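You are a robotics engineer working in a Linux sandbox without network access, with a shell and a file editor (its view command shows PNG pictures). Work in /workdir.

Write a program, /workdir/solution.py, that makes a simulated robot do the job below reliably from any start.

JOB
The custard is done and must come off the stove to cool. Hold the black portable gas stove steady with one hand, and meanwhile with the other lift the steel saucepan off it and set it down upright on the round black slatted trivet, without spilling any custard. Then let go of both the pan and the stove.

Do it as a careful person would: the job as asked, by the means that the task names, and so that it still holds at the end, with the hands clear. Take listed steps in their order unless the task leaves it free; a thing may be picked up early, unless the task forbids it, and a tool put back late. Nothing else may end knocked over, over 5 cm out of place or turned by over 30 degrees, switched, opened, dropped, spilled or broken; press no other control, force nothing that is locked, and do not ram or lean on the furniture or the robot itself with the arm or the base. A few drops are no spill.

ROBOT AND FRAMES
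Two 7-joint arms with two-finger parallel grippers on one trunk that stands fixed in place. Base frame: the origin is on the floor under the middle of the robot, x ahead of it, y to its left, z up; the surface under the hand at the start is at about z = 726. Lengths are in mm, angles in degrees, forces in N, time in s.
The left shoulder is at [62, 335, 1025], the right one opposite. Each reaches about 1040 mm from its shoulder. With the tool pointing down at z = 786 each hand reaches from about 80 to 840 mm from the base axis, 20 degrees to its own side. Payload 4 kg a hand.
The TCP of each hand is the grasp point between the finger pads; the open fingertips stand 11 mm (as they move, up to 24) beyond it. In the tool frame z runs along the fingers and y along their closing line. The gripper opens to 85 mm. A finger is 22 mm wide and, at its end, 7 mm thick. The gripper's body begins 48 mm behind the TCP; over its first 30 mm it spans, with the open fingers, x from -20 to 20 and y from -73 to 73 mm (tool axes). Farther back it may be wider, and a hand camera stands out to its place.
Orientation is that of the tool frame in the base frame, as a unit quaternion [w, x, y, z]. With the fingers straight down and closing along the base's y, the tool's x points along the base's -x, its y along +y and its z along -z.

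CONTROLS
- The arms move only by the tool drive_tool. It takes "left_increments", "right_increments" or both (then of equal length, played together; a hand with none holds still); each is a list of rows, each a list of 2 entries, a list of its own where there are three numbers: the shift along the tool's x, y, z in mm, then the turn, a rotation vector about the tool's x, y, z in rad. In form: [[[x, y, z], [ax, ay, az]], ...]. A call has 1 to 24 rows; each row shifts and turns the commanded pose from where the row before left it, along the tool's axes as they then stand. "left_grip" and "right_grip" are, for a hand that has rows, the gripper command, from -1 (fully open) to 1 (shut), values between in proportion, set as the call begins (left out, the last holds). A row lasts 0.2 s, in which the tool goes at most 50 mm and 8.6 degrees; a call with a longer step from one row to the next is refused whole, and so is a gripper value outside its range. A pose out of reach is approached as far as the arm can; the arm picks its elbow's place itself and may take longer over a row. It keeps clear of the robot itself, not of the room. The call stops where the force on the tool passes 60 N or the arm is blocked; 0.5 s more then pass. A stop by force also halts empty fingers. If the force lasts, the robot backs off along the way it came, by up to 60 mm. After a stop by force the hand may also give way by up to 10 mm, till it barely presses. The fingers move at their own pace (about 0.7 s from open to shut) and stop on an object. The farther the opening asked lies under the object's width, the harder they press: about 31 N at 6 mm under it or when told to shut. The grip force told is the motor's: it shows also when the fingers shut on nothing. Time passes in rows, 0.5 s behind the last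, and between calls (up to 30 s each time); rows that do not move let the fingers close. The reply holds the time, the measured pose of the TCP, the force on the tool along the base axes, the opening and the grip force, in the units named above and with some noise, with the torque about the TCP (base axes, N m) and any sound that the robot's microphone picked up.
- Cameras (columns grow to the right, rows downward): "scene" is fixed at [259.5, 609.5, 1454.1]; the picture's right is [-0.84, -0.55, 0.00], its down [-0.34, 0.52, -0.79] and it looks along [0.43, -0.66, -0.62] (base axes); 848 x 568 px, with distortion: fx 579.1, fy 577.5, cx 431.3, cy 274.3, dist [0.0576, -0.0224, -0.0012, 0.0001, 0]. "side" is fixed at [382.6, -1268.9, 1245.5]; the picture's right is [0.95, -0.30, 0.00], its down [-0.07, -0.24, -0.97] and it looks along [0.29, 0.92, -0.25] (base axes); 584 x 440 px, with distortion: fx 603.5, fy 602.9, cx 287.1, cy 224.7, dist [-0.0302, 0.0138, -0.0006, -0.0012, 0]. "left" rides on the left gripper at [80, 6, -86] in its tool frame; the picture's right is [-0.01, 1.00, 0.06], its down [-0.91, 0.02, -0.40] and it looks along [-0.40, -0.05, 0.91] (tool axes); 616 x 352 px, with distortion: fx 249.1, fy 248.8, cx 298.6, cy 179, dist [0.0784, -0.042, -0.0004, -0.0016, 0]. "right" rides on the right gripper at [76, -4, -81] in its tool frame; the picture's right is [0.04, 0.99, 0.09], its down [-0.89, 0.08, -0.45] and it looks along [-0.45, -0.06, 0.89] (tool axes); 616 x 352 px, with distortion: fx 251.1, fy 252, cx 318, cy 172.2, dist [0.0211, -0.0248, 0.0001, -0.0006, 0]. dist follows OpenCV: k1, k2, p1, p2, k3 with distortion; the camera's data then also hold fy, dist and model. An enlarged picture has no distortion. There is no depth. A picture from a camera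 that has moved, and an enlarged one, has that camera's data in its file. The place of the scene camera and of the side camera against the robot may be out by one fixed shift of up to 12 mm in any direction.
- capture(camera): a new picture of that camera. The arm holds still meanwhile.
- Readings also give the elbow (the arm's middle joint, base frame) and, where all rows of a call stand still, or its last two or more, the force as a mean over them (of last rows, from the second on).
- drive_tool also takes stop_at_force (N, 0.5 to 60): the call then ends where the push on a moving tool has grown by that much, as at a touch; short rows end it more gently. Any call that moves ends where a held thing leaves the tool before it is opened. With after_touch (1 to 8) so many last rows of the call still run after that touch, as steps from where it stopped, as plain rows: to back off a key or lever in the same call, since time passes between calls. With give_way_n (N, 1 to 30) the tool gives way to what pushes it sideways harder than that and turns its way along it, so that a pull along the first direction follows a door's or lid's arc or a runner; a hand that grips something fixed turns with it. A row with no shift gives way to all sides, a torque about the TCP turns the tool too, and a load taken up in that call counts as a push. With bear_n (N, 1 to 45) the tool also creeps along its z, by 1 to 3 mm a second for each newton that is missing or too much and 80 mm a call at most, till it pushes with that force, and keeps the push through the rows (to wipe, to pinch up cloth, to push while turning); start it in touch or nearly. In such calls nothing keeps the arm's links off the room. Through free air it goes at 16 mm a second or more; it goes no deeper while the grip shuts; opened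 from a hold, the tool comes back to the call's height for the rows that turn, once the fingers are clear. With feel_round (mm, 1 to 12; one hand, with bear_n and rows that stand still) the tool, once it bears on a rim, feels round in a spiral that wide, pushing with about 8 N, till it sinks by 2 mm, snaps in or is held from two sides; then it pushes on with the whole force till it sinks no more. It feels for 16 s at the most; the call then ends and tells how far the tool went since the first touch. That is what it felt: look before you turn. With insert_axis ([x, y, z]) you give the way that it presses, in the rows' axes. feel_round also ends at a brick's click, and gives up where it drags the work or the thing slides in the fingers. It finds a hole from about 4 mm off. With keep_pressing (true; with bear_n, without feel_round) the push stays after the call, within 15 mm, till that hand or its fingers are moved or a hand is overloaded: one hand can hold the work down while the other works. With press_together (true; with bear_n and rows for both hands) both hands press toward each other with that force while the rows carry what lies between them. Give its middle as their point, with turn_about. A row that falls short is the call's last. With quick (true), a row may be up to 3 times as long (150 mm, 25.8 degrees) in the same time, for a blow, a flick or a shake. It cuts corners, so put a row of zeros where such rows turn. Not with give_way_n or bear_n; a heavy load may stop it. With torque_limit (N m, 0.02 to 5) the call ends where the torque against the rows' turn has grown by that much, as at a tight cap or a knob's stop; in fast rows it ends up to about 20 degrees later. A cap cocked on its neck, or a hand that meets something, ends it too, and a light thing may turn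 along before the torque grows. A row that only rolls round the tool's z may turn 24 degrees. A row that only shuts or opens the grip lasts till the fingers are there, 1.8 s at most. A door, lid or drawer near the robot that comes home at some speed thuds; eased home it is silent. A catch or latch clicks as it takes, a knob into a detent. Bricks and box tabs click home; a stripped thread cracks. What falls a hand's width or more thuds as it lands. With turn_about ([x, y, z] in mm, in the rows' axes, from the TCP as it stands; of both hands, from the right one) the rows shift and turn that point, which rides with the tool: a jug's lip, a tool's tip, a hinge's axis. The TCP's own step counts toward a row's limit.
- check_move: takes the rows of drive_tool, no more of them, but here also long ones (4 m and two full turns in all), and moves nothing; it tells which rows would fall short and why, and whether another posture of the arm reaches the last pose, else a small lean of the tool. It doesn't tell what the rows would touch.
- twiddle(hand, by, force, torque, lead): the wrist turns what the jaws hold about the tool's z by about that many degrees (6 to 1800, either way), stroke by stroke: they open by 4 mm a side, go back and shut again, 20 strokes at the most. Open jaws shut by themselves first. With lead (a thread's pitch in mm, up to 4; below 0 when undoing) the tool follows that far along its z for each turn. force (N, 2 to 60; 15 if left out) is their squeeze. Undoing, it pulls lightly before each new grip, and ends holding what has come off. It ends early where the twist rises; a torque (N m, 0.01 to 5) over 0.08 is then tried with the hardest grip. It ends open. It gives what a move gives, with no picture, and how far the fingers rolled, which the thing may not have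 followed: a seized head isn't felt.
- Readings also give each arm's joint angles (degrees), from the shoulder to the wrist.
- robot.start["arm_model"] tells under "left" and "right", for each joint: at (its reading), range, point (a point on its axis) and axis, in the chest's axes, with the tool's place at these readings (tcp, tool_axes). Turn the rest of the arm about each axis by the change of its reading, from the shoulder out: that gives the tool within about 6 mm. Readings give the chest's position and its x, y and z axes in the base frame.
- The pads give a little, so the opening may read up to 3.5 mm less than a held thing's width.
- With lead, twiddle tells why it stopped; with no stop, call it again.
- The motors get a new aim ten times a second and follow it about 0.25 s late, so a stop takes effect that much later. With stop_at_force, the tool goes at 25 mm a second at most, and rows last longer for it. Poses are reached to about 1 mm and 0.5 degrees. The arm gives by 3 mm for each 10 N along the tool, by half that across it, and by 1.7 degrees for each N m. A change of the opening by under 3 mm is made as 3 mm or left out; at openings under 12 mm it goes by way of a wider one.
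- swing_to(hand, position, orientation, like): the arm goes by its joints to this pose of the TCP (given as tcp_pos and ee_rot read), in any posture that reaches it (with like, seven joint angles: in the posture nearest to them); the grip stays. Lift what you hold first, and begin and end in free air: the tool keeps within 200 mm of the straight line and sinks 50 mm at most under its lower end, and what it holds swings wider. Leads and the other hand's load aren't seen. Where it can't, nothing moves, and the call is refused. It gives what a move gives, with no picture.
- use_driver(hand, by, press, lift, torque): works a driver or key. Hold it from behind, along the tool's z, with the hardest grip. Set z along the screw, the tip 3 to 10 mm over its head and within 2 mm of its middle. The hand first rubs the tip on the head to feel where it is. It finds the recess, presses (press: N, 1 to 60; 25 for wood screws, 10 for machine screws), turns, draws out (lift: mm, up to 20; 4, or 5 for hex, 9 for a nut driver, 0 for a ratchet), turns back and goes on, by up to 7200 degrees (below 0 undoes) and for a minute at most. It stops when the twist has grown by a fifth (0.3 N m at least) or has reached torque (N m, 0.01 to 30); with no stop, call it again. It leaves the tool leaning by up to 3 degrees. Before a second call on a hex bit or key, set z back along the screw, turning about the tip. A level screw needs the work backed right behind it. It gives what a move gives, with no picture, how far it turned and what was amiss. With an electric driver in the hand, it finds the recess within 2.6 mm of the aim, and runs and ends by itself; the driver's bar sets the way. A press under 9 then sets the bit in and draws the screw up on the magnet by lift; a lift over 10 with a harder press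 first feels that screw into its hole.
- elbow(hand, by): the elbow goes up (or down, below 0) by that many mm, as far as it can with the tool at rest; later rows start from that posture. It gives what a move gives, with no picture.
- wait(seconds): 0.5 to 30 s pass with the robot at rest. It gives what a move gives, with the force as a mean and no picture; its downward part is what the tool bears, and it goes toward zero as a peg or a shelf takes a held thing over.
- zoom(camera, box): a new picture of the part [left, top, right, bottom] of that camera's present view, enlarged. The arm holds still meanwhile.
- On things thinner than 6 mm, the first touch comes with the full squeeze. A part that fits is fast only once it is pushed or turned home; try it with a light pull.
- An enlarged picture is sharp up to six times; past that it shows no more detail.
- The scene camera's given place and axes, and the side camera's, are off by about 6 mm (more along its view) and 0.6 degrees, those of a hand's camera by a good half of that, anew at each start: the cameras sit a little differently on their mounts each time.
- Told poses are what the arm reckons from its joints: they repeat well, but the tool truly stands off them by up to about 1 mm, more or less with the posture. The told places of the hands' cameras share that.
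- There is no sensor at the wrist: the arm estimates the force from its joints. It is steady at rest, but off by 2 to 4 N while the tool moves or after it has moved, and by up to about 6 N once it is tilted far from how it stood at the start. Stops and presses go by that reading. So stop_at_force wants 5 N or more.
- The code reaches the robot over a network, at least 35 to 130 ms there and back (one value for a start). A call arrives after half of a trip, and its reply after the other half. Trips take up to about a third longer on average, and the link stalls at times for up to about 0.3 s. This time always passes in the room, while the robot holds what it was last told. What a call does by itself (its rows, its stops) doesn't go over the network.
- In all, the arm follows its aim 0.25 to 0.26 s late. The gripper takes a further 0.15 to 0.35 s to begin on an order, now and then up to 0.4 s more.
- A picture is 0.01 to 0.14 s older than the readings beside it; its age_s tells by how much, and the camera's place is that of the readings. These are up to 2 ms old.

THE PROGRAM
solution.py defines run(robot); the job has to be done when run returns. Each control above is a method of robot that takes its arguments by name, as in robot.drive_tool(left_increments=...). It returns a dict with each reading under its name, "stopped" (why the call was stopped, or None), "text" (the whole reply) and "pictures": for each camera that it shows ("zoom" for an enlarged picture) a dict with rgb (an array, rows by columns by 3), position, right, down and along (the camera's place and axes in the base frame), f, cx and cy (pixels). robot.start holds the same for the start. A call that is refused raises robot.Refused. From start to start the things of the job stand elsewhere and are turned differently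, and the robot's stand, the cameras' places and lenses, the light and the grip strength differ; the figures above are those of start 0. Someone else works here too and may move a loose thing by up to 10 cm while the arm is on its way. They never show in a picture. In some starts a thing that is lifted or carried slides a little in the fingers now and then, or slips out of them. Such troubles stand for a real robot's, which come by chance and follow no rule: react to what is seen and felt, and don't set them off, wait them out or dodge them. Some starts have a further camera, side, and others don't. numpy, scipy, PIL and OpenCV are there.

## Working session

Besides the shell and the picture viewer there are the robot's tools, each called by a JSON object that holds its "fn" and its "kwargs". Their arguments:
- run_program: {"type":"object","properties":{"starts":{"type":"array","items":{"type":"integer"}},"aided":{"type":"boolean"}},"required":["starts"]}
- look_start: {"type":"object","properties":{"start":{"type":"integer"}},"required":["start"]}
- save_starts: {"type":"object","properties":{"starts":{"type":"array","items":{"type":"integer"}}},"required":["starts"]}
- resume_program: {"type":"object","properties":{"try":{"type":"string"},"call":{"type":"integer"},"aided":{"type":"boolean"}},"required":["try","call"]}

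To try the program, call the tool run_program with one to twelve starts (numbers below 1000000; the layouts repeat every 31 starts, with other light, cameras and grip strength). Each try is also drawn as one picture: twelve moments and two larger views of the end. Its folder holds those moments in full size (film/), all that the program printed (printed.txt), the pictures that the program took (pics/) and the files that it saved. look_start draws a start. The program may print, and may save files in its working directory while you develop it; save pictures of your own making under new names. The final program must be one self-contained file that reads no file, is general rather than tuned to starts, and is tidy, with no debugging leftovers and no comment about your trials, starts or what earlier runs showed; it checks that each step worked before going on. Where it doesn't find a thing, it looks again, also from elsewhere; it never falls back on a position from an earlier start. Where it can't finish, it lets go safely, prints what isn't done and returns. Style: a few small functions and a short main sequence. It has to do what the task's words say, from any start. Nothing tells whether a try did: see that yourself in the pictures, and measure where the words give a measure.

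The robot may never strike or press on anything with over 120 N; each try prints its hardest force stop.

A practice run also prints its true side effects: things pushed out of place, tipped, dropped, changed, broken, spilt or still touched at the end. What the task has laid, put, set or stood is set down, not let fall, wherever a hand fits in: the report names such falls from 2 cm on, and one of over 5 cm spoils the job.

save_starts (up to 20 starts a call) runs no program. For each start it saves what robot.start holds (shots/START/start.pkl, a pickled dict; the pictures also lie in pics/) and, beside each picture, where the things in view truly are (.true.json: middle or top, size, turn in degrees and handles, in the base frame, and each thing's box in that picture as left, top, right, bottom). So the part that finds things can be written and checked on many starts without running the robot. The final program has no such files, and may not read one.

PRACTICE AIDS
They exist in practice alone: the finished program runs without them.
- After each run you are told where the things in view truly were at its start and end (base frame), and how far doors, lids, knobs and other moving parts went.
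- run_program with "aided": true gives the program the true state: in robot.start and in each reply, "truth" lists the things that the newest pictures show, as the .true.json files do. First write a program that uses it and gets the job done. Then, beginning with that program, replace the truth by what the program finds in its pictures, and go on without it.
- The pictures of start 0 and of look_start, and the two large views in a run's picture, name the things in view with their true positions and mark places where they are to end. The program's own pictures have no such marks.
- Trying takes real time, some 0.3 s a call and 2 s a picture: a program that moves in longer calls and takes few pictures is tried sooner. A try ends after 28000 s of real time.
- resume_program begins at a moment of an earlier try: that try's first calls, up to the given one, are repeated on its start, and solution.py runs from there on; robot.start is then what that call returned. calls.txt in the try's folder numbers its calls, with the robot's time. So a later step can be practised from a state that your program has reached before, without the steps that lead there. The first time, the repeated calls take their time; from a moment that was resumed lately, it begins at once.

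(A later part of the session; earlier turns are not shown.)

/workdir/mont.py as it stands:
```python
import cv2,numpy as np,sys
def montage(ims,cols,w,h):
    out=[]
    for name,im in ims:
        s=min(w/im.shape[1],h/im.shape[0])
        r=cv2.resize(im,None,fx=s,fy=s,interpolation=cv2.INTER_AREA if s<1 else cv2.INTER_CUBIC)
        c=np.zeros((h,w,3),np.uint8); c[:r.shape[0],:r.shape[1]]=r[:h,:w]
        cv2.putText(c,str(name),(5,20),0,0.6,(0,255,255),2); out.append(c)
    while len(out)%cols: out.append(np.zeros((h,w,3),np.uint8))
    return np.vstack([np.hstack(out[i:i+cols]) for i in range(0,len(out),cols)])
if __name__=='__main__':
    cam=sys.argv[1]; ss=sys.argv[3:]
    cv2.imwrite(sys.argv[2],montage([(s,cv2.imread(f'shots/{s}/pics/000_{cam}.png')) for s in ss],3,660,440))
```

View /workdir/v/z2.png

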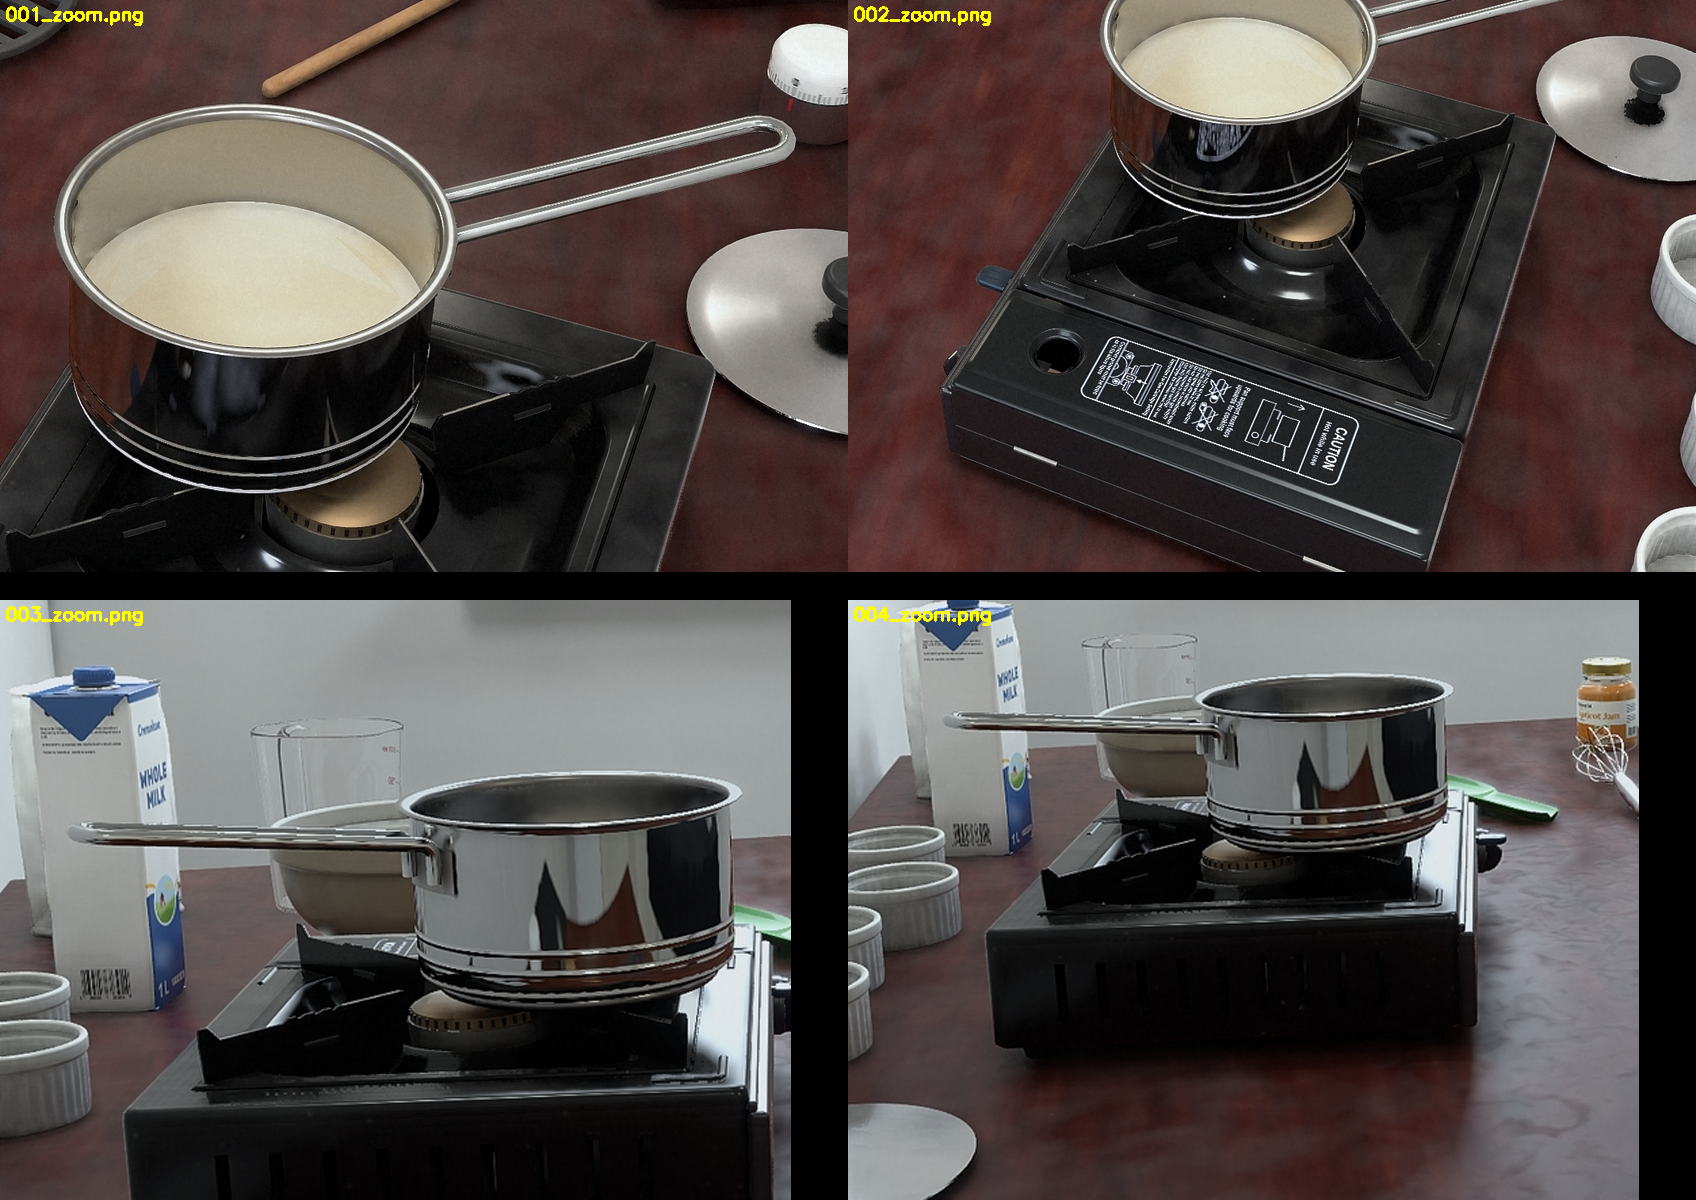

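View /workdir/v/z6.png

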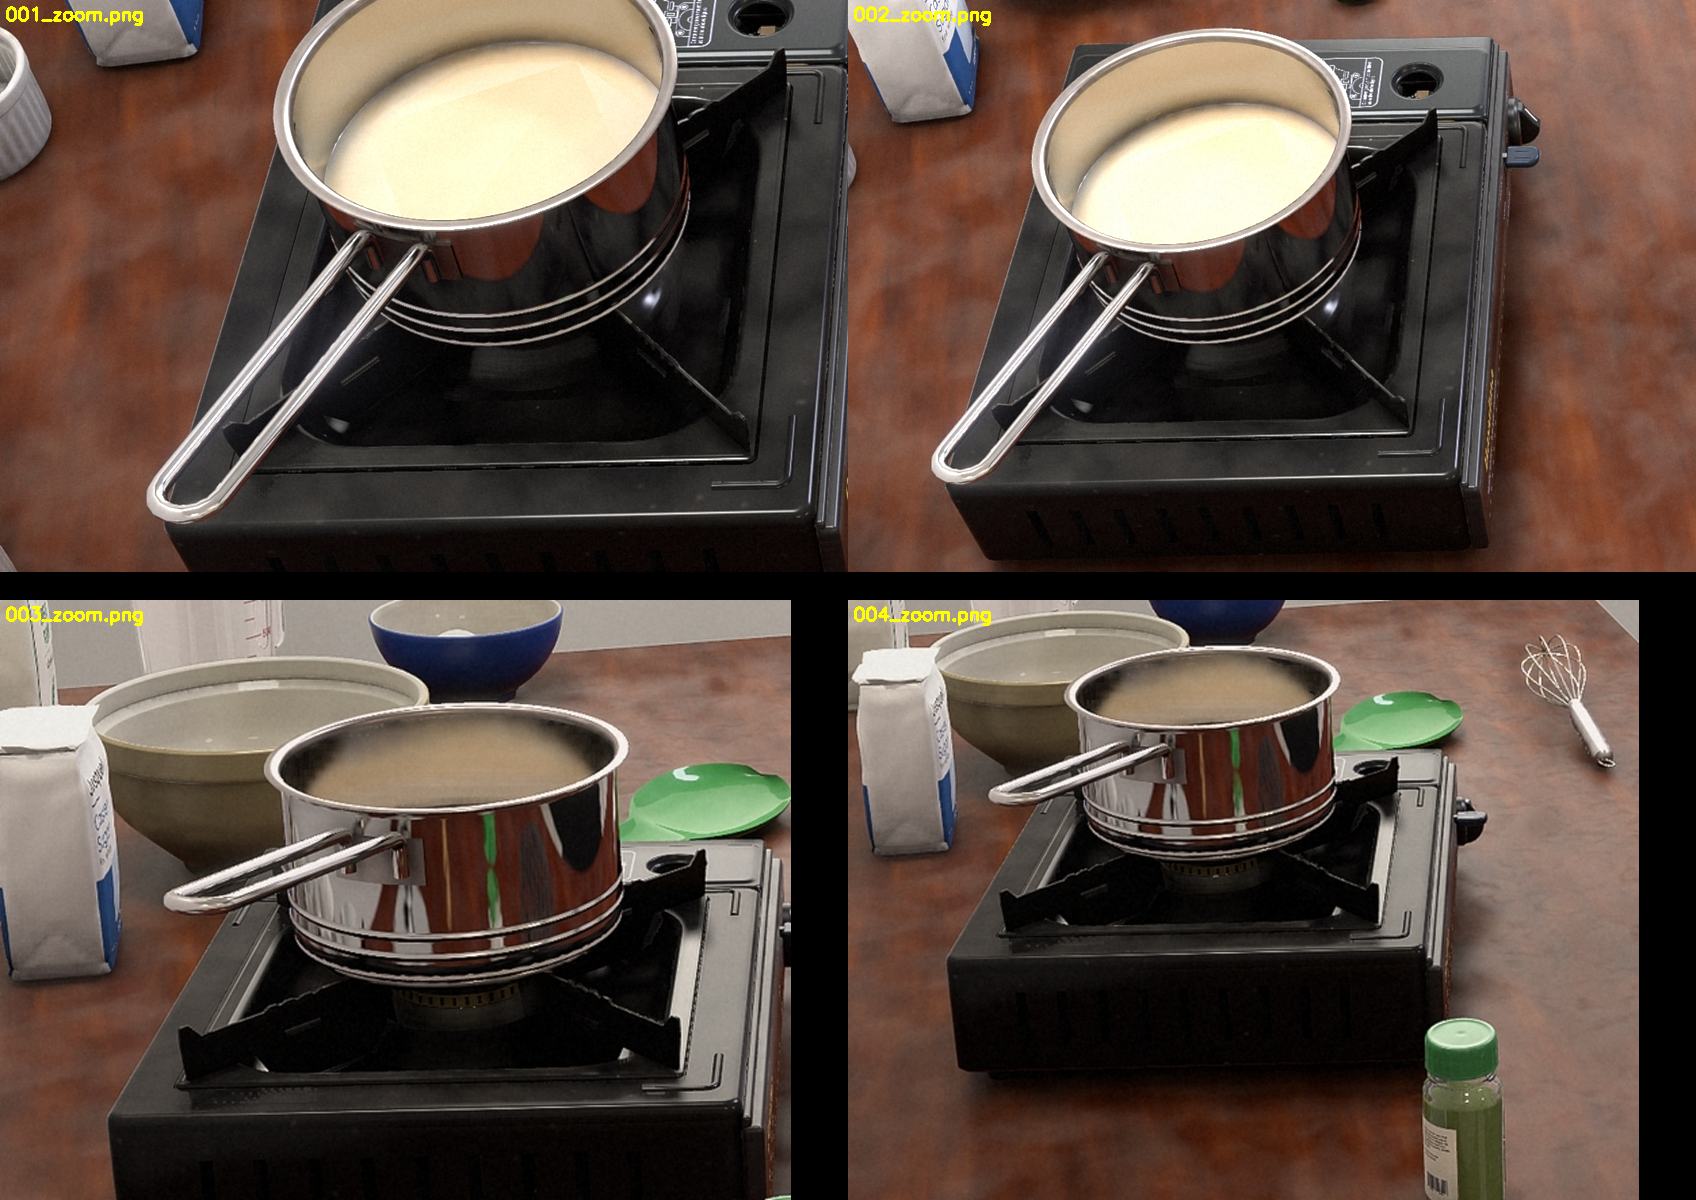

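```bash
cd /workdir; cat > lib0.py <<'E'
import numpy as np, cv2, pickle
from scipy.spatial.transform import Rotation as Rot
UP=np.array([0,0,1.])
def unit(v): v=np.asarray(v,float); return v/np.linalg.norm(v)
def heading(a,e=0): a,e=np.radians([a,e]); return np.array([np.cos(a)*np.cos(e),np.sin(a)*np.cos(e),np.sin(e)])
def frame_zx(z,x):
    z=unit(z); y=unit(np.cross(z,x)); return np.column_stack([np.cross(y,z),y,z])
class Kin:
    def __init__(s,start,hand):
        m=start['arm_model'][hand]; C=np.array(start['chest axes']).T; o=np.array(start['chest position'])
        s.q0=np.array(m['at']); s.lim=np.array(m['range']); s.pts=np.array(m['point'])@C.T+o
        s.ax=np.array(m['axis'])@C.T; s.ax/=np.linalg.norm(s.ax,axis=1)[:,None]; s.tcp=C@np.array(m['tcp'])+o; s.R=C@np.array(m['tool_axes']).T
    def fk(s,q):
        Rs=Rot.from_rotvec(s.ax*np.radians(np.asarray(q)-s.q0)[:,None]).as_matrix()
        R=np.eye(3); t=np.zeros(3); P=[];A=[]
        for i in range(7):
            P.append(R@s.pts[i]+t); A.append(R@s.ax[i])
            t=t+R@(s.pts[i]-Rs[i]@s.pts[i]); R=R@Rs[i]
        return R@s.tcp+t,R@s.R,np.array(P),np.array(A)
    def ik(s,p,R,q,n=60,m=3):
        q=np.array(q,float)
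        for _ in range(n):
            tp,tR,P,A=s.fk(q)
            e=np.r_[p-tp,300*Rot.from_matrix(R@tR.T).as_rotvec()]
            if np.linalg.norm(e)<0.3: break
            J=np.vstack([np.cross(A,tp-P).T,300*A.T])
            d=np.degrees(J.T@np.linalg.solve(J@J.T+400*np.eye(6),e))
            q=np.clip(q+d*min(1,20/np.abs(d).max()),s.lim[:,0]+m,s.lim[:,1]-m)
        return q,np.linalg.norm(e)
class Bot:
    def __init__(s,robot): s.r=robot; s.o=robot.start; s.n=0
    def pose(s,h):
        w,x,y,z=s.o[h+'_ee_rot']; return np.array(s.o[h+'_tcp_pos']),Rot.from_quat([x,y,z,w]).as_matrix()
    def rows(s,h,p,R=None,v=40,w=7):
        p0,R0=s.pose(h); R=R0 if R is None else R
        rv=Rot.from_matrix(R0.T@R).as_rotvec(); d=np.asarray(p)-p0
        n=int(max(1,np.ceil(np.linalg.norm(d)/v),np.ceil(np.degrees(np.linalg.norm(rv))/w)))
        return [[((R0@Rot.from_rotvec(rv*i/n).as_matrix()).T@d/n).tolist(),(rv/n).tolist()] for i in range(n)]
    def move(s,h,p,R=None,v=40,w=7,grip=None,**k):
        rows=s.rows(h,p,R,v,w)
        if grip is not None: k[h+'_grip']=grip
        for i in range(0,len(rows),24):
            s.o=s.r.drive_tool(**{h+'_increments':rows[i:i+24]},**k)
            if s.o['stopped']: break
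        s.log(h,'move to %s'%np.round(p))
    def grip(s,h,g,n=1,**k):
        s.o=s.r.drive_tool(**{h+'_increments':[[[0,0,0],[0,0,0]]]*n,h+'_grip':g},**k); s.log(h,'grip %s'%g)
    def swing(s,h,p,R,like=None):
        x,y,z,w=Rot.from_matrix(R).as_quat()
        k={} if like is None else {'like':[float(a) for a in like]}
        s.o=s.r.swing_to(hand=h,position=[float(a) for a in p],orientation=[w,x,y,z],**k); s.log(h,'swing')
    def log(s,h,t):
        o=s.o; print(t,h,'t',o['time'],'stop',o['stopped'],'p',o[h+'_tcp_pos'],'r',o[h+'_ee_rot'],'F',o[h+'_wrist_force'],'T',o[h+'_torque'],'op',o[h+'_opening'],o[h+'_finger_force'],'q',np.round(o[h+'_joint angles']))
    def zoomat(s,cam,c,r,p=None):
        p=p or s.r.start['pictures'][cam]
        d=np.array(c)-p['position']; z=d@p['along']; u=p['cx']+p['f']*(d@p['right'])/z; v=p['cy']+p['f']*(d@p['down'])/z; h=r*p['f']/z
        H,W=p['rgb'].shape[:2]
        o=s.r.zoom(camera=cam,box=[int(max(0,u-h*W/H)),int(max(0,v-h)),int(min(W,u+h*W/H)),int(min(H,v+h))])
        for t in o.get('truth',[]):
            if t['name']=='saucepan': print('   TRUTH',t)
        return o
def truth(o):
    T={}
    for t in o['truth']: T.setdefault(t['name'],{}).update(t)
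    return T
E
cat > reach.py <<'E'
from lib0 import *
import json,glob
def load(s):
    d=pickle.load(open(f'shots/{s}/start.pkl','rb')); T={}
    for f in glob.glob(f'shots/{s}/pics/*.true.json'):
        for t in json.load(open(f))['things']: T.setdefault(t['name'],{}).update(t)
    return d,T
if __name__=='__main__':
  for s in range(20):
    d,T=load(s); P=T['saucepan']; S=T['portable gas stove']
    u=heading(P['yaw']); c=np.array(P['centre'])-u*(P['size'][0]-P['size'][1])/2
    su=heading(S['yaw']); sv=heading(S['yaw']+90); dd=c-S['centre']
    g=c+u*115; g[2]=P['handles'][0][2]-4
    sh=np.array([60,330,1025])
    tv=T['trivet'].get('top',T['trivet'].get('centre'))
    print(s,'rim c',c[:2].round(),'on stove',round(dd@su),round(dd@sv),'h',P['yaw'],'rel',P['yaw']-S['yaw'],'table',S['foot_top_z'][0],'k',round(P['size'][1]/165,3),'wrist dist',[int(np.linalg.norm(g-310*heading(P['yaw']-a)-sh)) for a in (70,90,110,130,150,180)],'trivet',tv[:2],int(np.linalg.norm(np.array(tv[:2])-sh[:2])))
  k=Kin(d,'left'); print(k.fk(np.zeros(7)))
E
python3 reach.py
```

```text
0 rim c [ 774. -221.] on stove -45 8 h 76.0 rel 160.0 table 726.0 k 1.0 wrist dist [649, 581, 562, 599, 679, 834] trivet [690.0, 260.0] 633
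1 rim c [ 828. -107.] on stove -29 6 h 80.0 rel 163.0 table 718.0 k 1.006 wrist dist [623, 564, 557, 605, 692, 849] trivet [480.0, 514.0] 458
2 rim c [781. -88.] on stove -46 -47 h 27.0 rel 125.0 table 696.0 k 0.976 wrist dist [632, 702, 800, 906, 1007, 1131] trivet [506.0, 309.0] 446
3 rim c [802. -35.] on stove -27 7 h 75.0 rel 163.0 table 723.0 k 0.988 wrist dist [552, 515, 534, 604, 701, 860] trivet [453.0, 507.0] 431
4 rim c [ 740. -168.] on stove -28 6 h 81.0 rel 163.0 table 709.0 k 0.982 wrist dist [607, 532, 503, 533, 608, 761] trivet [418.0, 401.0] 364
5 rim c [ 762. -126.] on stove -28 6 h 55.0 rel 163.0 table 709.0 k 0.976 wrist dist [561, 561, 613, 702, 807, 960] trivet [571.0, 110.0] 556
6 rim c [ 782. -241.] on stove -29 7 h 57.0 rel 163.0 table 735.0 k 1.024 wrist dist [636, 614, 646, 722, 822, 981] trivet [487.0, 80.0] 494
7 rim c [ 785. -115.] on stove -29 6 h 62.0 rel 163.0 table 693.0 k 0.976 wrist dist [578, 562, 600, 681, 782, 938] trivet [398.0, 380.0] 341
8 rim c [ 724. -230.] on stove -30 7 h 48.0 rel 163.0 table 721.0 k 0.994 wrist dist [589, 587, 638, 726, 831, 986] trivet [635.0, 270.0] 578
9 rim c [749. -37.] on stove -23 -38 h 45.0 rel 135.0 table 705.0 k 0.982 wrist dist [529, 570, 652, 754, 860, 1000] trivet [422.0, 444.0] 379
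10 rim c [803. -58.] on stove -29 6 h 76.0 rel 163.0 table 735.0 k 1.012 wrist dist [563, 519, 532, 596, 692, 851] trivet [618.0, 497.0] 582
11 rim c [773. -62.] on stove -30 6 h 59.0 rel 163.0 table 737.0 k 1.024 wrist dist [531, 531, 586, 677, 783, 936] trivet [411.0, 257.0] 358
12 rim c [ 851. -113.] on stove -29 6 h 72.0 rel 162.0 table 721.0 k 0.994 wrist dist [631, 593, 609, 675, 770, 929] trivet [455.0, 223.0] 409
13 rim c [ 788. -246.] on stove -27 6 h 86.0 rel 163.0 table 709.0 k 0.982 wrist dist [711, 625, 577, 582, 639, 782] trivet [505.0, 173.0] 471
14 rim c [ 772. -135.] on stove -29 6 h 72.0 rel 163.0 table 741.0 k 1.018 wrist dist [577, 529, 537, 597, 691, 850] trivet [391.0, 367.0] 333
15 rim c [ 795. -121.] on stove -29 6 h 59.0 rel 163.0 table 692.0 k 0.976 wrist dist [589, 581, 626, 711, 814, 969] trivet [442.0, 142.0] 425
16 rim c [ 801. -108.] on stove -30 6 h 65.0 rel 163.0 table 742.0 k 1.024 wrist dist [577, 554, 588, 666, 768, 926] trivet [529.0, 344.0] 469
17 rim c [ 828. -118.] on stove -30 6 h 87.0 rel 162.0 table 732.0 k 1.018 wrist dist [645, 570, 541, 568, 643, 796] trivet [436.0, 171.0] 408
18 rim c [ 774. -285.] on stove -29 6 h 48.0 rel 162.0 table 731.0 k 1.012 wrist dist [659, 654, 701, 786, 890, 1047] trivet [470.0, 203.0] 429
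19 rim c [ 857. -155.] on stove -18 9 h 84.0 rel 156.0 table 718.0 k 0.988 wrist dist [686, 615, 591, 623, 698, 852] trivet [703.0, 251.0] 647
(array([  59.86253478,  328.51646436, 2069.40513217]), array([[-1.00000026e+00,  1.25961783e-04, -1.16703552e-04],
       [-1.26030325e-04, -1.00000002e+00, -1.26896398e-05],
       [-1.16695181e-04, -1.27449408e-05,  1.00000024e+00]]), array([[  60.034     ,  329.912     ,  896.4       ],
       [  60.05082705,  335.31197389, 1024.8       ],
       [  60.0145916 ,  341.62482309, 1235.19022494],
       [  59.99743186,  335.30356504, 1445.54673546],
       [  59.95455831,  328.93271657, 1653.99150557],
       [  59.89848594,  328.75214151, 1759.9051246 ],
       [  59.87850347,  328.53246615, 1927.40509875]]), array([[ 0.00000000e+00,  0.00000000e+00, -1.00000000e+00],
       [-1.83862439e-04,  9.99999983e-01,  0.00000000e+00],
       [-4.91311378e-05,  9.98133564e-06,  9.99999999e-01],
       [-1.93279748e-04,  9.99999981e-01,  3.87652521e-05],
       [-1.20375962e-04, -4.51586449e-05,  9.99999992e-01],
       [-1.66809728e-04,  9.99999986e-01,  7.11041089e-06],
       [-1.16703523e-04, -1.26896366e-05,  9.99999993e-01]]))
```

```bash
cd /workdir; cat > e1.py <<'E'
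def run(robot):
    b=Bot(robot); T=truth(robot.start); P=T['saucepan']
    h=P['yaw']; u=heading(h); c=np.array(P['centre'])-u*(P['size'][0]-P['size'][1])/2
    a=heading(h,8); n=heading(h,98); side=heading(h-90)
    H=np.array(P['handles'][0]); r0=(H-c)@u
    RG=108; PHI=90
    g=H+a*(RG-r0)
    z=a*np.cos(np.radians(PHI))+side*np.sin(np.radians(PHI))
    R=frame_zx(z,a)
    k=Kin(robot.start,'left')
    pre=g-z*70
    best=[]
    rng=np.random.default_rng(0)
    for i in range(12):
        q,e=k.ik(pre+UP*100,R,[20,40,0,90,rng.uniform(-170,170),rng.uniform(-90,90),rng.uniform(-170,170)])
        print(q.round(),round(e,1))
    b.swing('left',pre+UP*100,R)
    b.move('left',pre,R,grip=0.0)
    b.move('left',g+z*2,R,v=15,stop_at_force=12)
    b.zoomat('scene',g,120); b.zoomat('side',g,120); robot.capture(camera='left')
    b.grip('left',1)
    b.zoomat('side',g,120)
    p,R=b.pose('left')
    for dz in (5,10,20,40,80):
        b.move('left',p+UP*dz,R,v=5)
        if dz>15: b.zoomat('side',g,150)
    b.zoomat('scene',g,160);robot.capture(camera='left')
    b.o=robot.wait(seconds=5); b.log('left','wait')
    b.zoomat('side',g,150)
E
cat lib0.py e1.py > solution.py
```

```text
(no output)
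```

{"fn": "run_program", "kwargs": {"starts": [16], "aided": true}}

```text
start 16: the program ran to its end; ended at 32 s after 20 calls; force stops 0; side effects: saucepan is still touched; picture: runs/003_start16/film.png
truly, at the start (base frame, mm): portable gas stove middle [791.0, -137.0, 790.0], turned -98.0 degrees; saucepan middle [834.0, -38.0, 904.0], turned 65.0 degrees; trivet top [529.0, 344.0, 759.0], turned 105.0 degrees; cartridge lever middle [626.0, -198.0, 806.0], slid to 0.0 (shut 0.0, open 23.0); gas knob middle [624.0, -252.0, 783.0], turned to 0.0 degrees (shut 0.0, open 160.0); trivet middle [529.0, 344.0, 750.0], turned 105.0 degrees
truly, at the end (base frame, mm): portable gas stove middle [791.0, -137.0, 790.0], turned -98.0 degrees; saucepan middle [834.0, -38.0, 986.0], turned 65.0 degrees; trivet top [529.0, 344.0, 759.0], turned 105.0 degrees; pan support tray middle [802.0, -105.0, 831.0], turned -98.0 degrees; cartridge lid middle [778.0, -286.0, 820.0], turned to -0.0 degrees (shut 0.0, open 100.0); ramekin middle [1063.0, 71.0, 766.0], turned 29.0 degrees; gas cartridge middle [774.0, -272.0, 790.0], turned 82.0 degrees; ramekin middle [1093.0, -39.0, 766.0], turned -21.0 degrees; cartridge lever middle [626.0, -198.0, 806.0], slid to 0.0 (shut 0.0, open 23.0); ramekin middle [1081.0, -141.0, 766.0], turned -58.0 degrees; saucepan lid middle [953.0, 232.0, 763.0], turned -25.0 degrees; gas knob middle [624.0, -252.0, 783.0], turned to 0.0 degrees (shut 0.0, open 160.0); lid middle [1042.0, -399.0, 967.0], turned -97.0 degrees; ramekin middle [1099.0, -265.0, 766.0], turned -86.0 degrees
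truly, parts that move: cartridge lever slides from 0 (shut) to 23 (open) mm: 0 at the start, 0 to 0 on the way, 0 at the end; gas knob turns from 0 (shut) to 160 (open) degrees: 0 at the start, 0 to 0 on the way, 0 at the end; cartridge lid turns from 0 (shut) to 100 (open) degrees: -0 at the start, -0 to -0 on the way, -0 at the end
op_z': [851.0, 958.0], 'handles': [[868.0, 38.0, 943.0]]}
grip 1 left t 18.0 stop None p [847.6, -10.4, 935.7] r [0.564, 0.627, 0.332, 0.423] F [0.5, -4.6, -9.2] T [0.29, 0.05, 0.84] op 6.8 81.8 q [ -7.  84. -62.  82.  13. -51. -26.]
   TRUTH {'name': 'saucepan', 'centre': [833.0, -39.0, 906.0], 'size': [324.0, 169.0, 108.0], 'yaw': 65.0, 'tilt': 1, 'foot_top_z': [850.0, 962.0], 'handles': [[868.0, 36.0, 946.0]]}
move to [848. -10. 941.] left t 19.0 stop None p [848.1, -10.0, 938.7] r [0.561, 0.629, 0.328, 0.428] F [-0.2, -3.8, -12.3] T [0.69, -0.33, 0.71] op 6.8 82.1 q [ -7.  83. -61.  82.  12. -51. -26.]
move to [848. -10. 946.] left t 20.0 stop None p [847.5, -10.1, 944.2] r [0.561, 0.629, 0.329, 0.425] F [-0.2, -3.6, -15.1] T [0.95, -0.67, 0.66] op 6.8 81.9 q [ -7.  83. -61.  82.  12. -51. -26.]
move to [848. -10. 956.] left t 21.3 stop None p [848.1, -10.2, 957.8] r [0.572, 0.621, 0.341, 0.413] F [1.1, -3.8, -14.1] T [1.07, -0.66, 0.44] op 7.2 81.6 q [ -7.  82. -63.  82.  11. -50. -27.]
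   TRUTH {'name': 'saucepan', 'centre': [833.0, -39.0, 929.0], 'size': [324.0, 169.0, 108.0], 'yaw': 65.0, 'tilt': 1, 'foot_top_z': [873.0, 985.0], 'handles': [[868.0, 37.0, 967.0]]}
move to [848. -10. 976.] left t 23.6 stop None p [847.3, -9.7, 977.3] r [0.565, 0.625, 0.335, 0.423] F [0.3, -3.8, -14.6] T [1.15, -0.62, 0.51] op 7.2 81.9 q [ -7.  79. -62.  83.   8. -50. -25.]
   TRUTH {'name': 'saucepan', 'centre': [834.0, -38.0, 948.0], 'size': [324.0, 169.0, 108.0], 'yaw': 66.0, 'tilt': 1, 'foot_top_z': [891.0, 1005.0], 'handles': [[868.0, 37.0, 988.0]]}
move to [ 848.  -10. 1016.] left t 26.0 stop None p [847.7, -10.3, 1016.7] r [0.565, 0.627, 0.331, 0.422] F [1.6, -4.2, -15.1] T [1.14, -0.74, 0.51] op 7.2 81.4 q [ -8.  75. -63.  83.   4. -47. -24.]
   TRUTH {'name': 'saucepan', 'centre': [834.0, -38.0, 986.0], 'size': [324.0, 169.0, 108.0], 'yaw': 65.0, 'tilt': 1, 'foot_top_z': [929.0, 1044.0], 'handles': [[868.0, 37.0, 1027.0]]}
   TRUTH {'name': 'saucepan', 'centre': [834.0, -38.0, 986.0], 'size': [324.0, 169.0, 108.0], 'yaw': 65.0, 'tilt': 1, 'foot_top_z': [929.0, 1044.0], 'handles': [[868.0, 37.0, 1027.0]]}
wait left t 32.1 stop None p [847.7, -10.2, 1016.5] r [0.565, 0.627, 0.331, 0.422] F [1.6, -4.3, -15.1] T [1.15, -0.72, 0.5] op 7.2 81.5 q [ -8.  75. -63.  83.   4. -47. -24.]
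   TRUTH {'name': 'saucepan', 'centre': [834.0, -38.0, 986.0], 'size': [324.0, 169.0, 108.0], 'yaw': 65.0, 'tilt': 1, 'foot_top_z': [928.0, 1044.0], 'handles': [[868.0, 37.0, 1027.0]]}
```

```bash
cd /workdir; grep -v TRUTH runs/003_start16/printed.txt | head -17; cat > zm.py <<'E'
from mont import *
import glob
d=sys.argv[1]; ids=sys.argv[2:]
f=[x for x in sorted(glob.glob(d+'/pics/*.png')) if not ids or str(int(x.split('/')[-1][:3])) in ids]
cols=3 if len(f)>4 else 2
cv2.imwrite('v/z.png',montage([(x.split('/')[-1],cv2.imread(x)) for x in f],cols,620,420))
E
ls runs/003_start16/pics/*.png; python3 zm.py runs/003_start16 4 5 6 16 17 18
```

```text
[  37.   50.   24.  101.    4.  -60. -102.] 0.0
[  13.   50.  -14.  100. -172.   59.  107.] 32.6
[-17.  85. -83.  99.   1. -57.  -1.] 0.1
[ -17.   93.  -94.  100.  172.   58. -167.] 54.7
[ -5.  59. -45. 100. 172.  58. 134.] 70.9
[  35.   49.   21.  101. -172.   60.   81.] 28.5
[  41.   51.   30.  101.    4.  -60. -107.] 0.1
[  34.   49.   18.  101. -172.   60.   82.] 28.7
[ 63.  97. 103. 102.   3. -63. 172.] 0.3
[ 31.  49.  13. 102. 172.  60.  86.] 80.8
[ 33.  49.  18. 101.   4. -60. -97.] 0.0
[ 25.  48.   5. 101.   4. -59. -88.] 0.0
swing left t 10.3 stop None p [782.5, 20.0, 1035.3] r [0.569, 0.622, 0.337, 0.419] F [1.4, -5.1, -0.4] T [-0.11, -0.04, 0.68] op 85.3 0.0 q [-14.  72. -66.  99.   2. -57. -23.]
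move to [782.  20. 936.] left t 11.5 stop None p [782.4, 20.3, 935.3] r [0.568, 0.62, 0.339, 0.422] F [1.2, -4.4, 0.1] T [-0.19, 0.2, 0.59] op 42.8 0.1 q [-12.  83. -61.  97.  13. -62. -26.]
move to [848. -10. 936.] left t 15.2 stop None p [847.4, -9.9, 935.9] r [0.569, 0.622, 0.336, 0.42] F [1.9, -3.9, 0.1] T [-0.11, 0.24, 0.65] op 42.8 0.0 q [ -7.  84. -62.  82.  13. -51. -27.]
grip 1 left t 18.0 stop None p [847.6, -10.4, 935.7] r [0.564, 0.627, 0.332, 0.423] F [0.5, -4.6, -9.2] T [0.29, 0.05, 0.84] op 6.8 81.8 q [ -7.  84. -62.  82.  13. -51. -26.]
move to [848. -10. 941.] left t 19.0 stop None p [848.1, -10.0, 938.7] r [0.561, 0.629, 0.328, 0.428] F [-0.2, -3.8, -12.3] T [0.69, -0.33, 0.71] op 6.8 82.1 q [ -7.  83. -61.  82.  12. -51. -26.]
runs/003_start16/pics/000_left.png
runs/003_start16/pics/000_right.png
runs/003_start16/pics/000_scene.png
runs/003_start16/pics/000_side.png
runs/003_start16/pics/005_zoom.png
runs/003_start16/pics/007_zoom.png
runs/003_start16/pics/008_left.png
runs/003_start16/pics/010_zoom.png
runs/003_start16/pics/015_zoom.png
runs/003_start16/pics/017_zoom.png
runs/003_start16/pics/019_zoom.png
runs/003_start16/pics/020_zoom.png
runs/003_start16/pics/021_left.png
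runs/003_start16/pics/025_zoom.png
```

View /workdir/v/z.png

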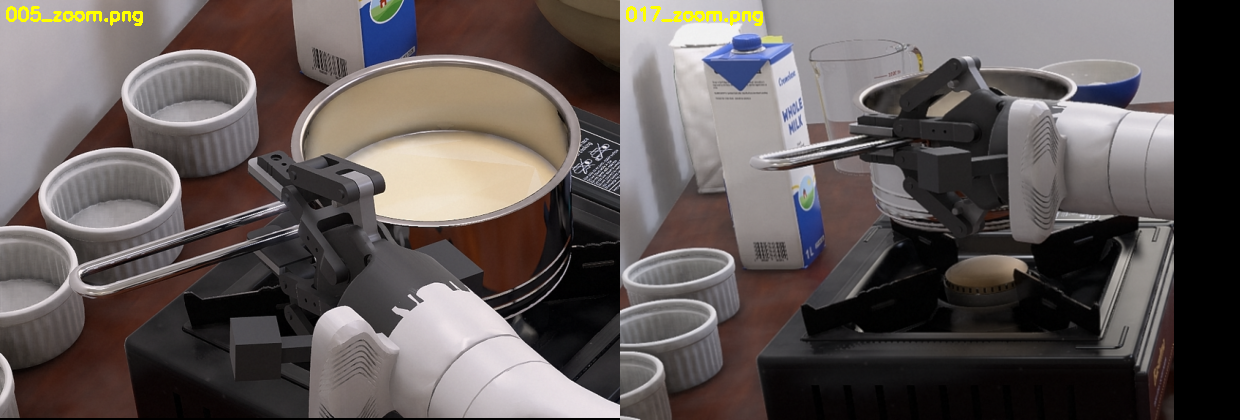

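View /workdir/runs/003_start16/film.png

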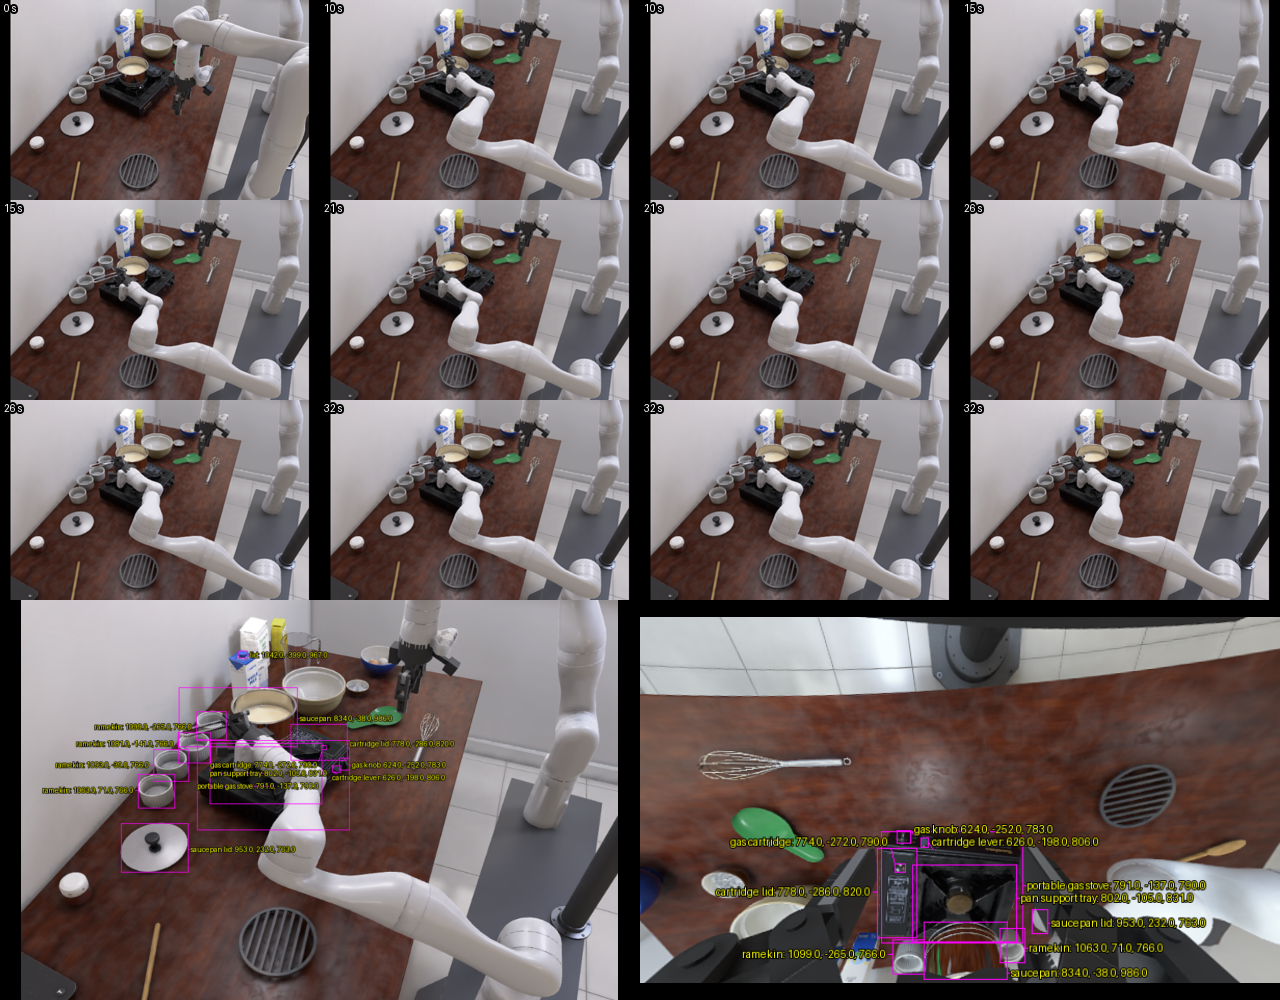

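```bash
cd /workdir; cat > e1.py <<'E'
def run(robot):
    b=Bot(robot); T=truth(robot.start); P=T['saucepan']
    h=P['yaw']; u=heading(h); c=np.array(P['centre'])-u*(P['size'][0]-P['size'][1])/2
    a=heading(h,8); n=heading(h,98); side=heading(h-90)
    H=np.array(P['handles'][0]); r0=(H-c)@u
    RG=104; PHI=90
    g=H+a*(RG-r0)-UP*2
    z=a*np.cos(np.radians(PHI))+side*np.sin(np.radians(PHI))
    R=frame_zx(z,a)
    k=Kin(robot.start,'left')
    pre=g-z*70
    q,e=k.ik(pre+UP*100,R,[20,45,0,100,0,-60,-88])
    b.grip('right',1);b.grip('left',1)
    b.swing('left',pre+UP*100,R,like=q)
    b.move('left',pre,R,grip=0.0)
    b.move('left',g+z*2,R,v=15,stop_at_force=12)
    b.grip('left',1)
    p,R=b.pose('left')
    for dz in (5,10,40,80):
        b.move('left',p+UP*dz,R,v=5)
    b.zoomat('side',g,150)
    b.o=robot.wait(seconds=8); b.log('left','wait')
    b.zoomat('side',g,150)
    print(' '*1500)
E
cat lib0.py e1.py > solution.py
```

```text
(no output)
```

{"fn": "run_program", "kwargs": {"starts": [0,12,17], "aided": true}}

```text
start 0: the program ran to its end; ended at 39 s after 13 calls; force stops 0; side effects: saucepan is still touched; picture: runs/004_start0/film.png
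truly, at the start (base frame, mm): portable gas stove middle [770.0, -266.0, 773.0], turned -84.0 degrees; saucepan middle [792.0, -147.0, 885.0], turned 76.0 degrees; trivet top [690.0, 260.0, 743.0], turned -141.0 degrees; cartridge lever middle [627.0, -362.0, 789.0], slid to 0.0 (shut 0.0, open 23.0)
truly, at the end (base frame, mm): portable gas stove middle [770.0, -266.0, 773.0], turned -84.0 degrees; saucepan middle [788.0, -143.0, 894.0], turned 76.0 degrees; trivet top [690.0, 260.0, 743.0], turned -141.0 degrees; pan support tray middle [773.0, -233.0, 814.0], turned -84.0 degrees; cartridge lid middle [791.0, -411.0, 803.0], turned to -0.0 degrees (shut 0.0, open 100.0); gas cartridge middle [785.0, -398.0, 773.0], turned 96.0 degrees; cartridge lever middle [627.0, -362.0, 789.0], slid to 0.0 (shut 0.0, open 23.0); saucepan lid middle [1040.0, 36.0, 747.0], turned -120.0 degrees; ramekin middle [1092.0, -121.0, 750.0], turned -35.0 degrees; ramekin middle [1091.0, -226.0, 750.0], turned -35.0 degrees; gas knob middle [638.0, -414.0, 767.0], turned to 0.0 degrees (shut 0.0, open 160.0); dial middle [1040.0, 199.0, 772.0], turned to 0.0 degrees (shut 0.0, open 355.0); trivet middle [690.0, 260.0, 735.0], turned -141.0 degrees; ramekin middle [1118.0, -348.0, 750.0], turned -39.0 degrees; kitchen timer middle [1040.0, 199.0, 743.0], turned -145.0 degrees; ramekin middle [1047.0, -439.0, 750.0], turned -98.0 degrees
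truly, parts that move: cartridge lever slides from 0 (shut) to 23 (open) mm: 0 at the start, 0 to 0 on the way, 0 at the end; cartridge lid turns from 0 (shut) to 100 (open) degrees: -0 at the start, -0 to -0 on the way, -0 at the end; gas knob turns from 0 (shut) to 160 (open) degrees: 0 at the start, 0 to 0 on the way, 0 at the end; dial turns from 0 (shut) to 355 (open) degrees: 0 at the start, 0 to 0 on the way, 0 at the end
he measured one p [797.4, -115.2, 919.6] r [0.514, 0.596, 0.393, 0.477] F [3.7, 9.8, -2.5] T [0.86, 0.04, -1.46] op 6.8 30.8 q [ 41.  68.   1.  76. -32. -57. -63.]
move to [ 800. -119.  996.] left t 29.7 stop stopped in row 16 (left hand): the arm was blocked; the commanded pose is now the measured one p [797.3, -117.3, 928.8] r [0.493, 0.616, 0.385, 0.479] F [3.8, 8.2, -3.2] T [0.97, -0.29, -1.24] op 6.8 31.0 q [ 41.  66.   1.  77. -34. -54. -59.]
   TRUTH {'name': 'saucepan', 'centre': [788.0, -142.0, 895.0], 'size': [317.0, 165.0, 105.0], 'yaw': 76.0, 'tilt': 4, 'foot_top_z': [829.0, 961.0], 'handles': [[809.0, -66.0, 938.0]]}
wait left t 38.4 stop None p [797.2, -116.7, 926.7] r [0.495, 0.614, 0.387, 0.478] F [2.9, 8.5, -2.7] T [0.98, -0.25, -1.02] op 6.8 30.8 q [ 41.  66.   1.  77. -34. -54. -59.]
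   TRUTH {'name': 'saucepan', 'centre': [788.0, -143.0, 894.0], 'size': [317.0, 165.0, 105.0], 'yaw': 76.0, 'tilt': 4, 'foot_top_z': [829.0, 960.0], 'handles': [[808.0, -66.0, 937.0]]}

start 12: the program ran to its end; ended at 39 s after 13 calls; force stops 0; side effects: saucepan is still touched; picture: runs/004_start12/film.png
truly, at the start (base frame, mm): portable gas stove middle [845.0, -142.0, 768.0], turned -90.0 degrees; saucepan middle [874.0, -42.0, 879.0], turned 72.0 degrees; trivet top [455.0, 223.0, 738.0], turned 18.0 degrees; cartridge lever middle [693.0, -221.0, 784.0], slid to 0.0 (shut 0.0, open 23.0); gas knob middle [698.0, -273.0, 761.0], turned to 0.0 degrees (shut 0.0, open 160.0); trivet middle [455.0, 223.0, 729.0], turned 18.0 degrees; whisk middle [491.0, -529.0, 740.0], turned -90.0 degrees; pan support tray middle [851.0, -110.0, 808.0], turned -90.0 degrees; cartridge lid middle [850.0, -287.0, 797.0], turned to -0.0 degrees (shut 0.0, open 100.0)
truly, at the end (base frame, mm): portable gas stove middle [845.0, -142.0, 768.0], turned -90.0 degrees; saucepan middle [868.0, -36.0, 882.0], turned 72.0 degrees; trivet top [455.0, 223.0, 738.0], turned 18.0 degrees; pan support tray middle [846.0, -105.0, 808.0], turned -91.0 degrees; ramekin middle [1117.0, -12.0, 741.0], turned -15.0 degrees; cartridge lid middle [850.0, -287.0, 797.0], turned to -0.0 degrees (shut 0.0, open 100.0); gas cartridge middle [845.0, -274.0, 768.0], turned 90.0 degrees; ramekin middle [1098.0, -124.0, 741.0], turned -11.0 degrees; cartridge lever middle [693.0, -221.0, 784.0], slid to 0.0 (shut 0.0, open 23.0); saucepan lid middle [1027.0, 229.0, 742.0], turned -56.0 degrees; gas knob middle [698.0, -273.0, 761.0], turned to 0.0 degrees (shut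 0.0, open 160.0); ramekin middle [1122.0, -228.0, 741.0], turned -23.0 degrees; whisk middle [491.0, -529.0, 740.0], turned -90.0 degrees
truly, parts that move: cartridge lever slides from 0 (shut) to 23 (open) mm: 0 at the start, 0 to 0 on the way, 0 at the end; gas knob turns from 0 (shut) to 160 (open) degrees: 0 at the start, 0 to 0 on the way, 0 at the end; cartridge lid turns from 0 (shut) to 100 (open) degrees: -0 at the start, -0 to -0 on the way, -0 at the end
 pose is now the measured one p [881.7, -13.3, 914.1] r [0.532, 0.609, 0.369, 0.458] F [-1.3, 3.8, -1.6] T [0.02, 0.06, -0.26] op 6.8 44.7 q [ 26.  70.   1.  74.  -9. -53. -76.]
move to [884. -15. 991.] left t 30.4 stop stopped in row 16 (left hand): the arm was blocked; the commanded pose is now the measured one p [879.6, -11.7, 914.9] r [0.512, 0.627, 0.377, 0.449] F [-2.6, 2.6, -2.1] T [0.17, 0.16, 0.01] op 6.8 44.3 q [ 26.  67.   1.  75. -10. -48. -74.]
   TRUTH {'name': 'saucepan', 'centre': [868.0, -36.0, 882.0], 'size': [314.0, 164.0, 104.0], 'yaw': 72.0, 'tilt': 5, 'foot_top_z': [819.0, 945.0], 'handles': [[894.0, 38.0, 923.0]]}
wait left t 39.1 stop None p [879.3, -11.6, 914.7] r [0.512, 0.627, 0.376, 0.45] F [-1.7, 3.6, 1.4] T [0.11, 0.0, 0.04] op 6.4 45.1 q [ 26.  68.   1.  75. -10. -49. -75.]
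   TRUTH {'name': 'saucepan', 'centre': [868.0, -36.0, 882.0], 'size': [314.0, 164.0, 104.0], 'yaw': 72.0, 'tilt': 4, 'foot_top_z': [819.0, 944.0], 'handles': [[894.0, 38.0, 922.0]]}

start 17: the program ran to its end; ended at 39 s after 13 calls; force stops 0; side effects: saucepan is still touched; picture: runs/004_start17/film.png
truly, at the start (base frame, mm): portable gas stove middle [830.0, -148.0, 780.0], turned -75.0 degrees; saucepan middle [832.0, -41.0, 894.0], turned 87.0 degrees; trivet top [436.0, 171.0, 750.0], turned 170.0 degrees; trivet middle [436.0, 171.0, 741.0], turned 170.0 degrees
truly, at the end (base frame, mm): portable gas stove middle [830.0, -148.0, 780.0], turned -75.0 degrees; saucepan middle [828.0, -36.0, 904.0], turned 87.0 degrees; trivet top [436.0, 171.0, 750.0], turned 170.0 degrees; pan support tray middle [828.0, -115.0, 821.0], turned -75.0 degrees; cartridge lid middle [874.0, -291.0, 810.0], turned to -0.0 degrees (shut 0.0, open 100.0); gas cartridge middle [866.0, -279.0, 780.0], turned 105.0 degrees; cartridge lever middle [701.0, -267.0, 797.0], slid to 0.0 (shut 0.0, open 23.0); ramekin middle [1091.0, -118.0, 753.0], turned -17.0 degrees; saucepan lid middle [1067.0, 165.0, 754.0], turned -98.0 degrees; ramekin middle [1141.0, 21.0, 753.0], turned -39.0 degrees; gas knob middle [720.0, -317.0, 774.0], turned to 0.0 degrees (shut 0.0, open 160.0); ramekin middle [1134.0, -277.0, 753.0], turned -89.0 degrees
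truly, parts that move: cartridge lever slides from 0 (shut) to 23 (open) mm: 0 at the start, 0 to 0 on the way, 0 at the end; cartridge lid turns from 0 (shut) to 100 (open) degrees: -0 at the start, -0 to -0 on the way, -0 at the end; gas knob turns from 0 (shut) to 160 (open) degrees: 0 at the start, 0 to 0 on the way, 0 at the end
now the measured one p [833.1, -9.6, 929.6] r [0.462, 0.559, 0.447, 0.524] F [-2.5, -0.4, -4.8] T [0.18, 0.31, -0.39] op 6.6 49.5 q [ 37.  66.   4.  79. -39. -58. -62.]
move to [ 836.  -13. 1005.] left t 29.9 stop stopped in row 16 (left hand): the arm was blocked; the commanded pose is now the measured one p [832.1, -10.7, 938.2] r [0.441, 0.576, 0.44, 0.529] F [-3.5, -0.7, -2.7] T [0.24, 0.51, -0.51] op 6.6 49.2 q [ 37.  64.   4.  79. -41. -55. -57.]
   TRUTH {'name': 'saucepan', 'centre': [828.0, -36.0, 905.0], 'size': [322.0, 168.0, 107.0], 'yaw': 87.0, 'tilt': 5, 'foot_top_z': [836.0, 973.0], 'handles': [[833.0, 44.0, 950.0]]}
wait left t 38.5 stop None p [831.8, -10.4, 936.3] r [0.443, 0.574, 0.442, 0.528] F [-1.8, -0.5, -2.5] T [0.27, 0.38, -0.39] op 6.6 49.8 q [ 37.  65.   4.  79. -41. -56. -58.]
   TRUTH {'name': 'saucepan', 'centre': [828.0, -36.0, 904.0], 'size': [322.0, 168.0, 107.0], 'yaw': 87.0, 'tilt': 4, 'foot_top_z': [836.0, 971.0], 'handles': [[832.0, 44.0, 948.0]]}
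```

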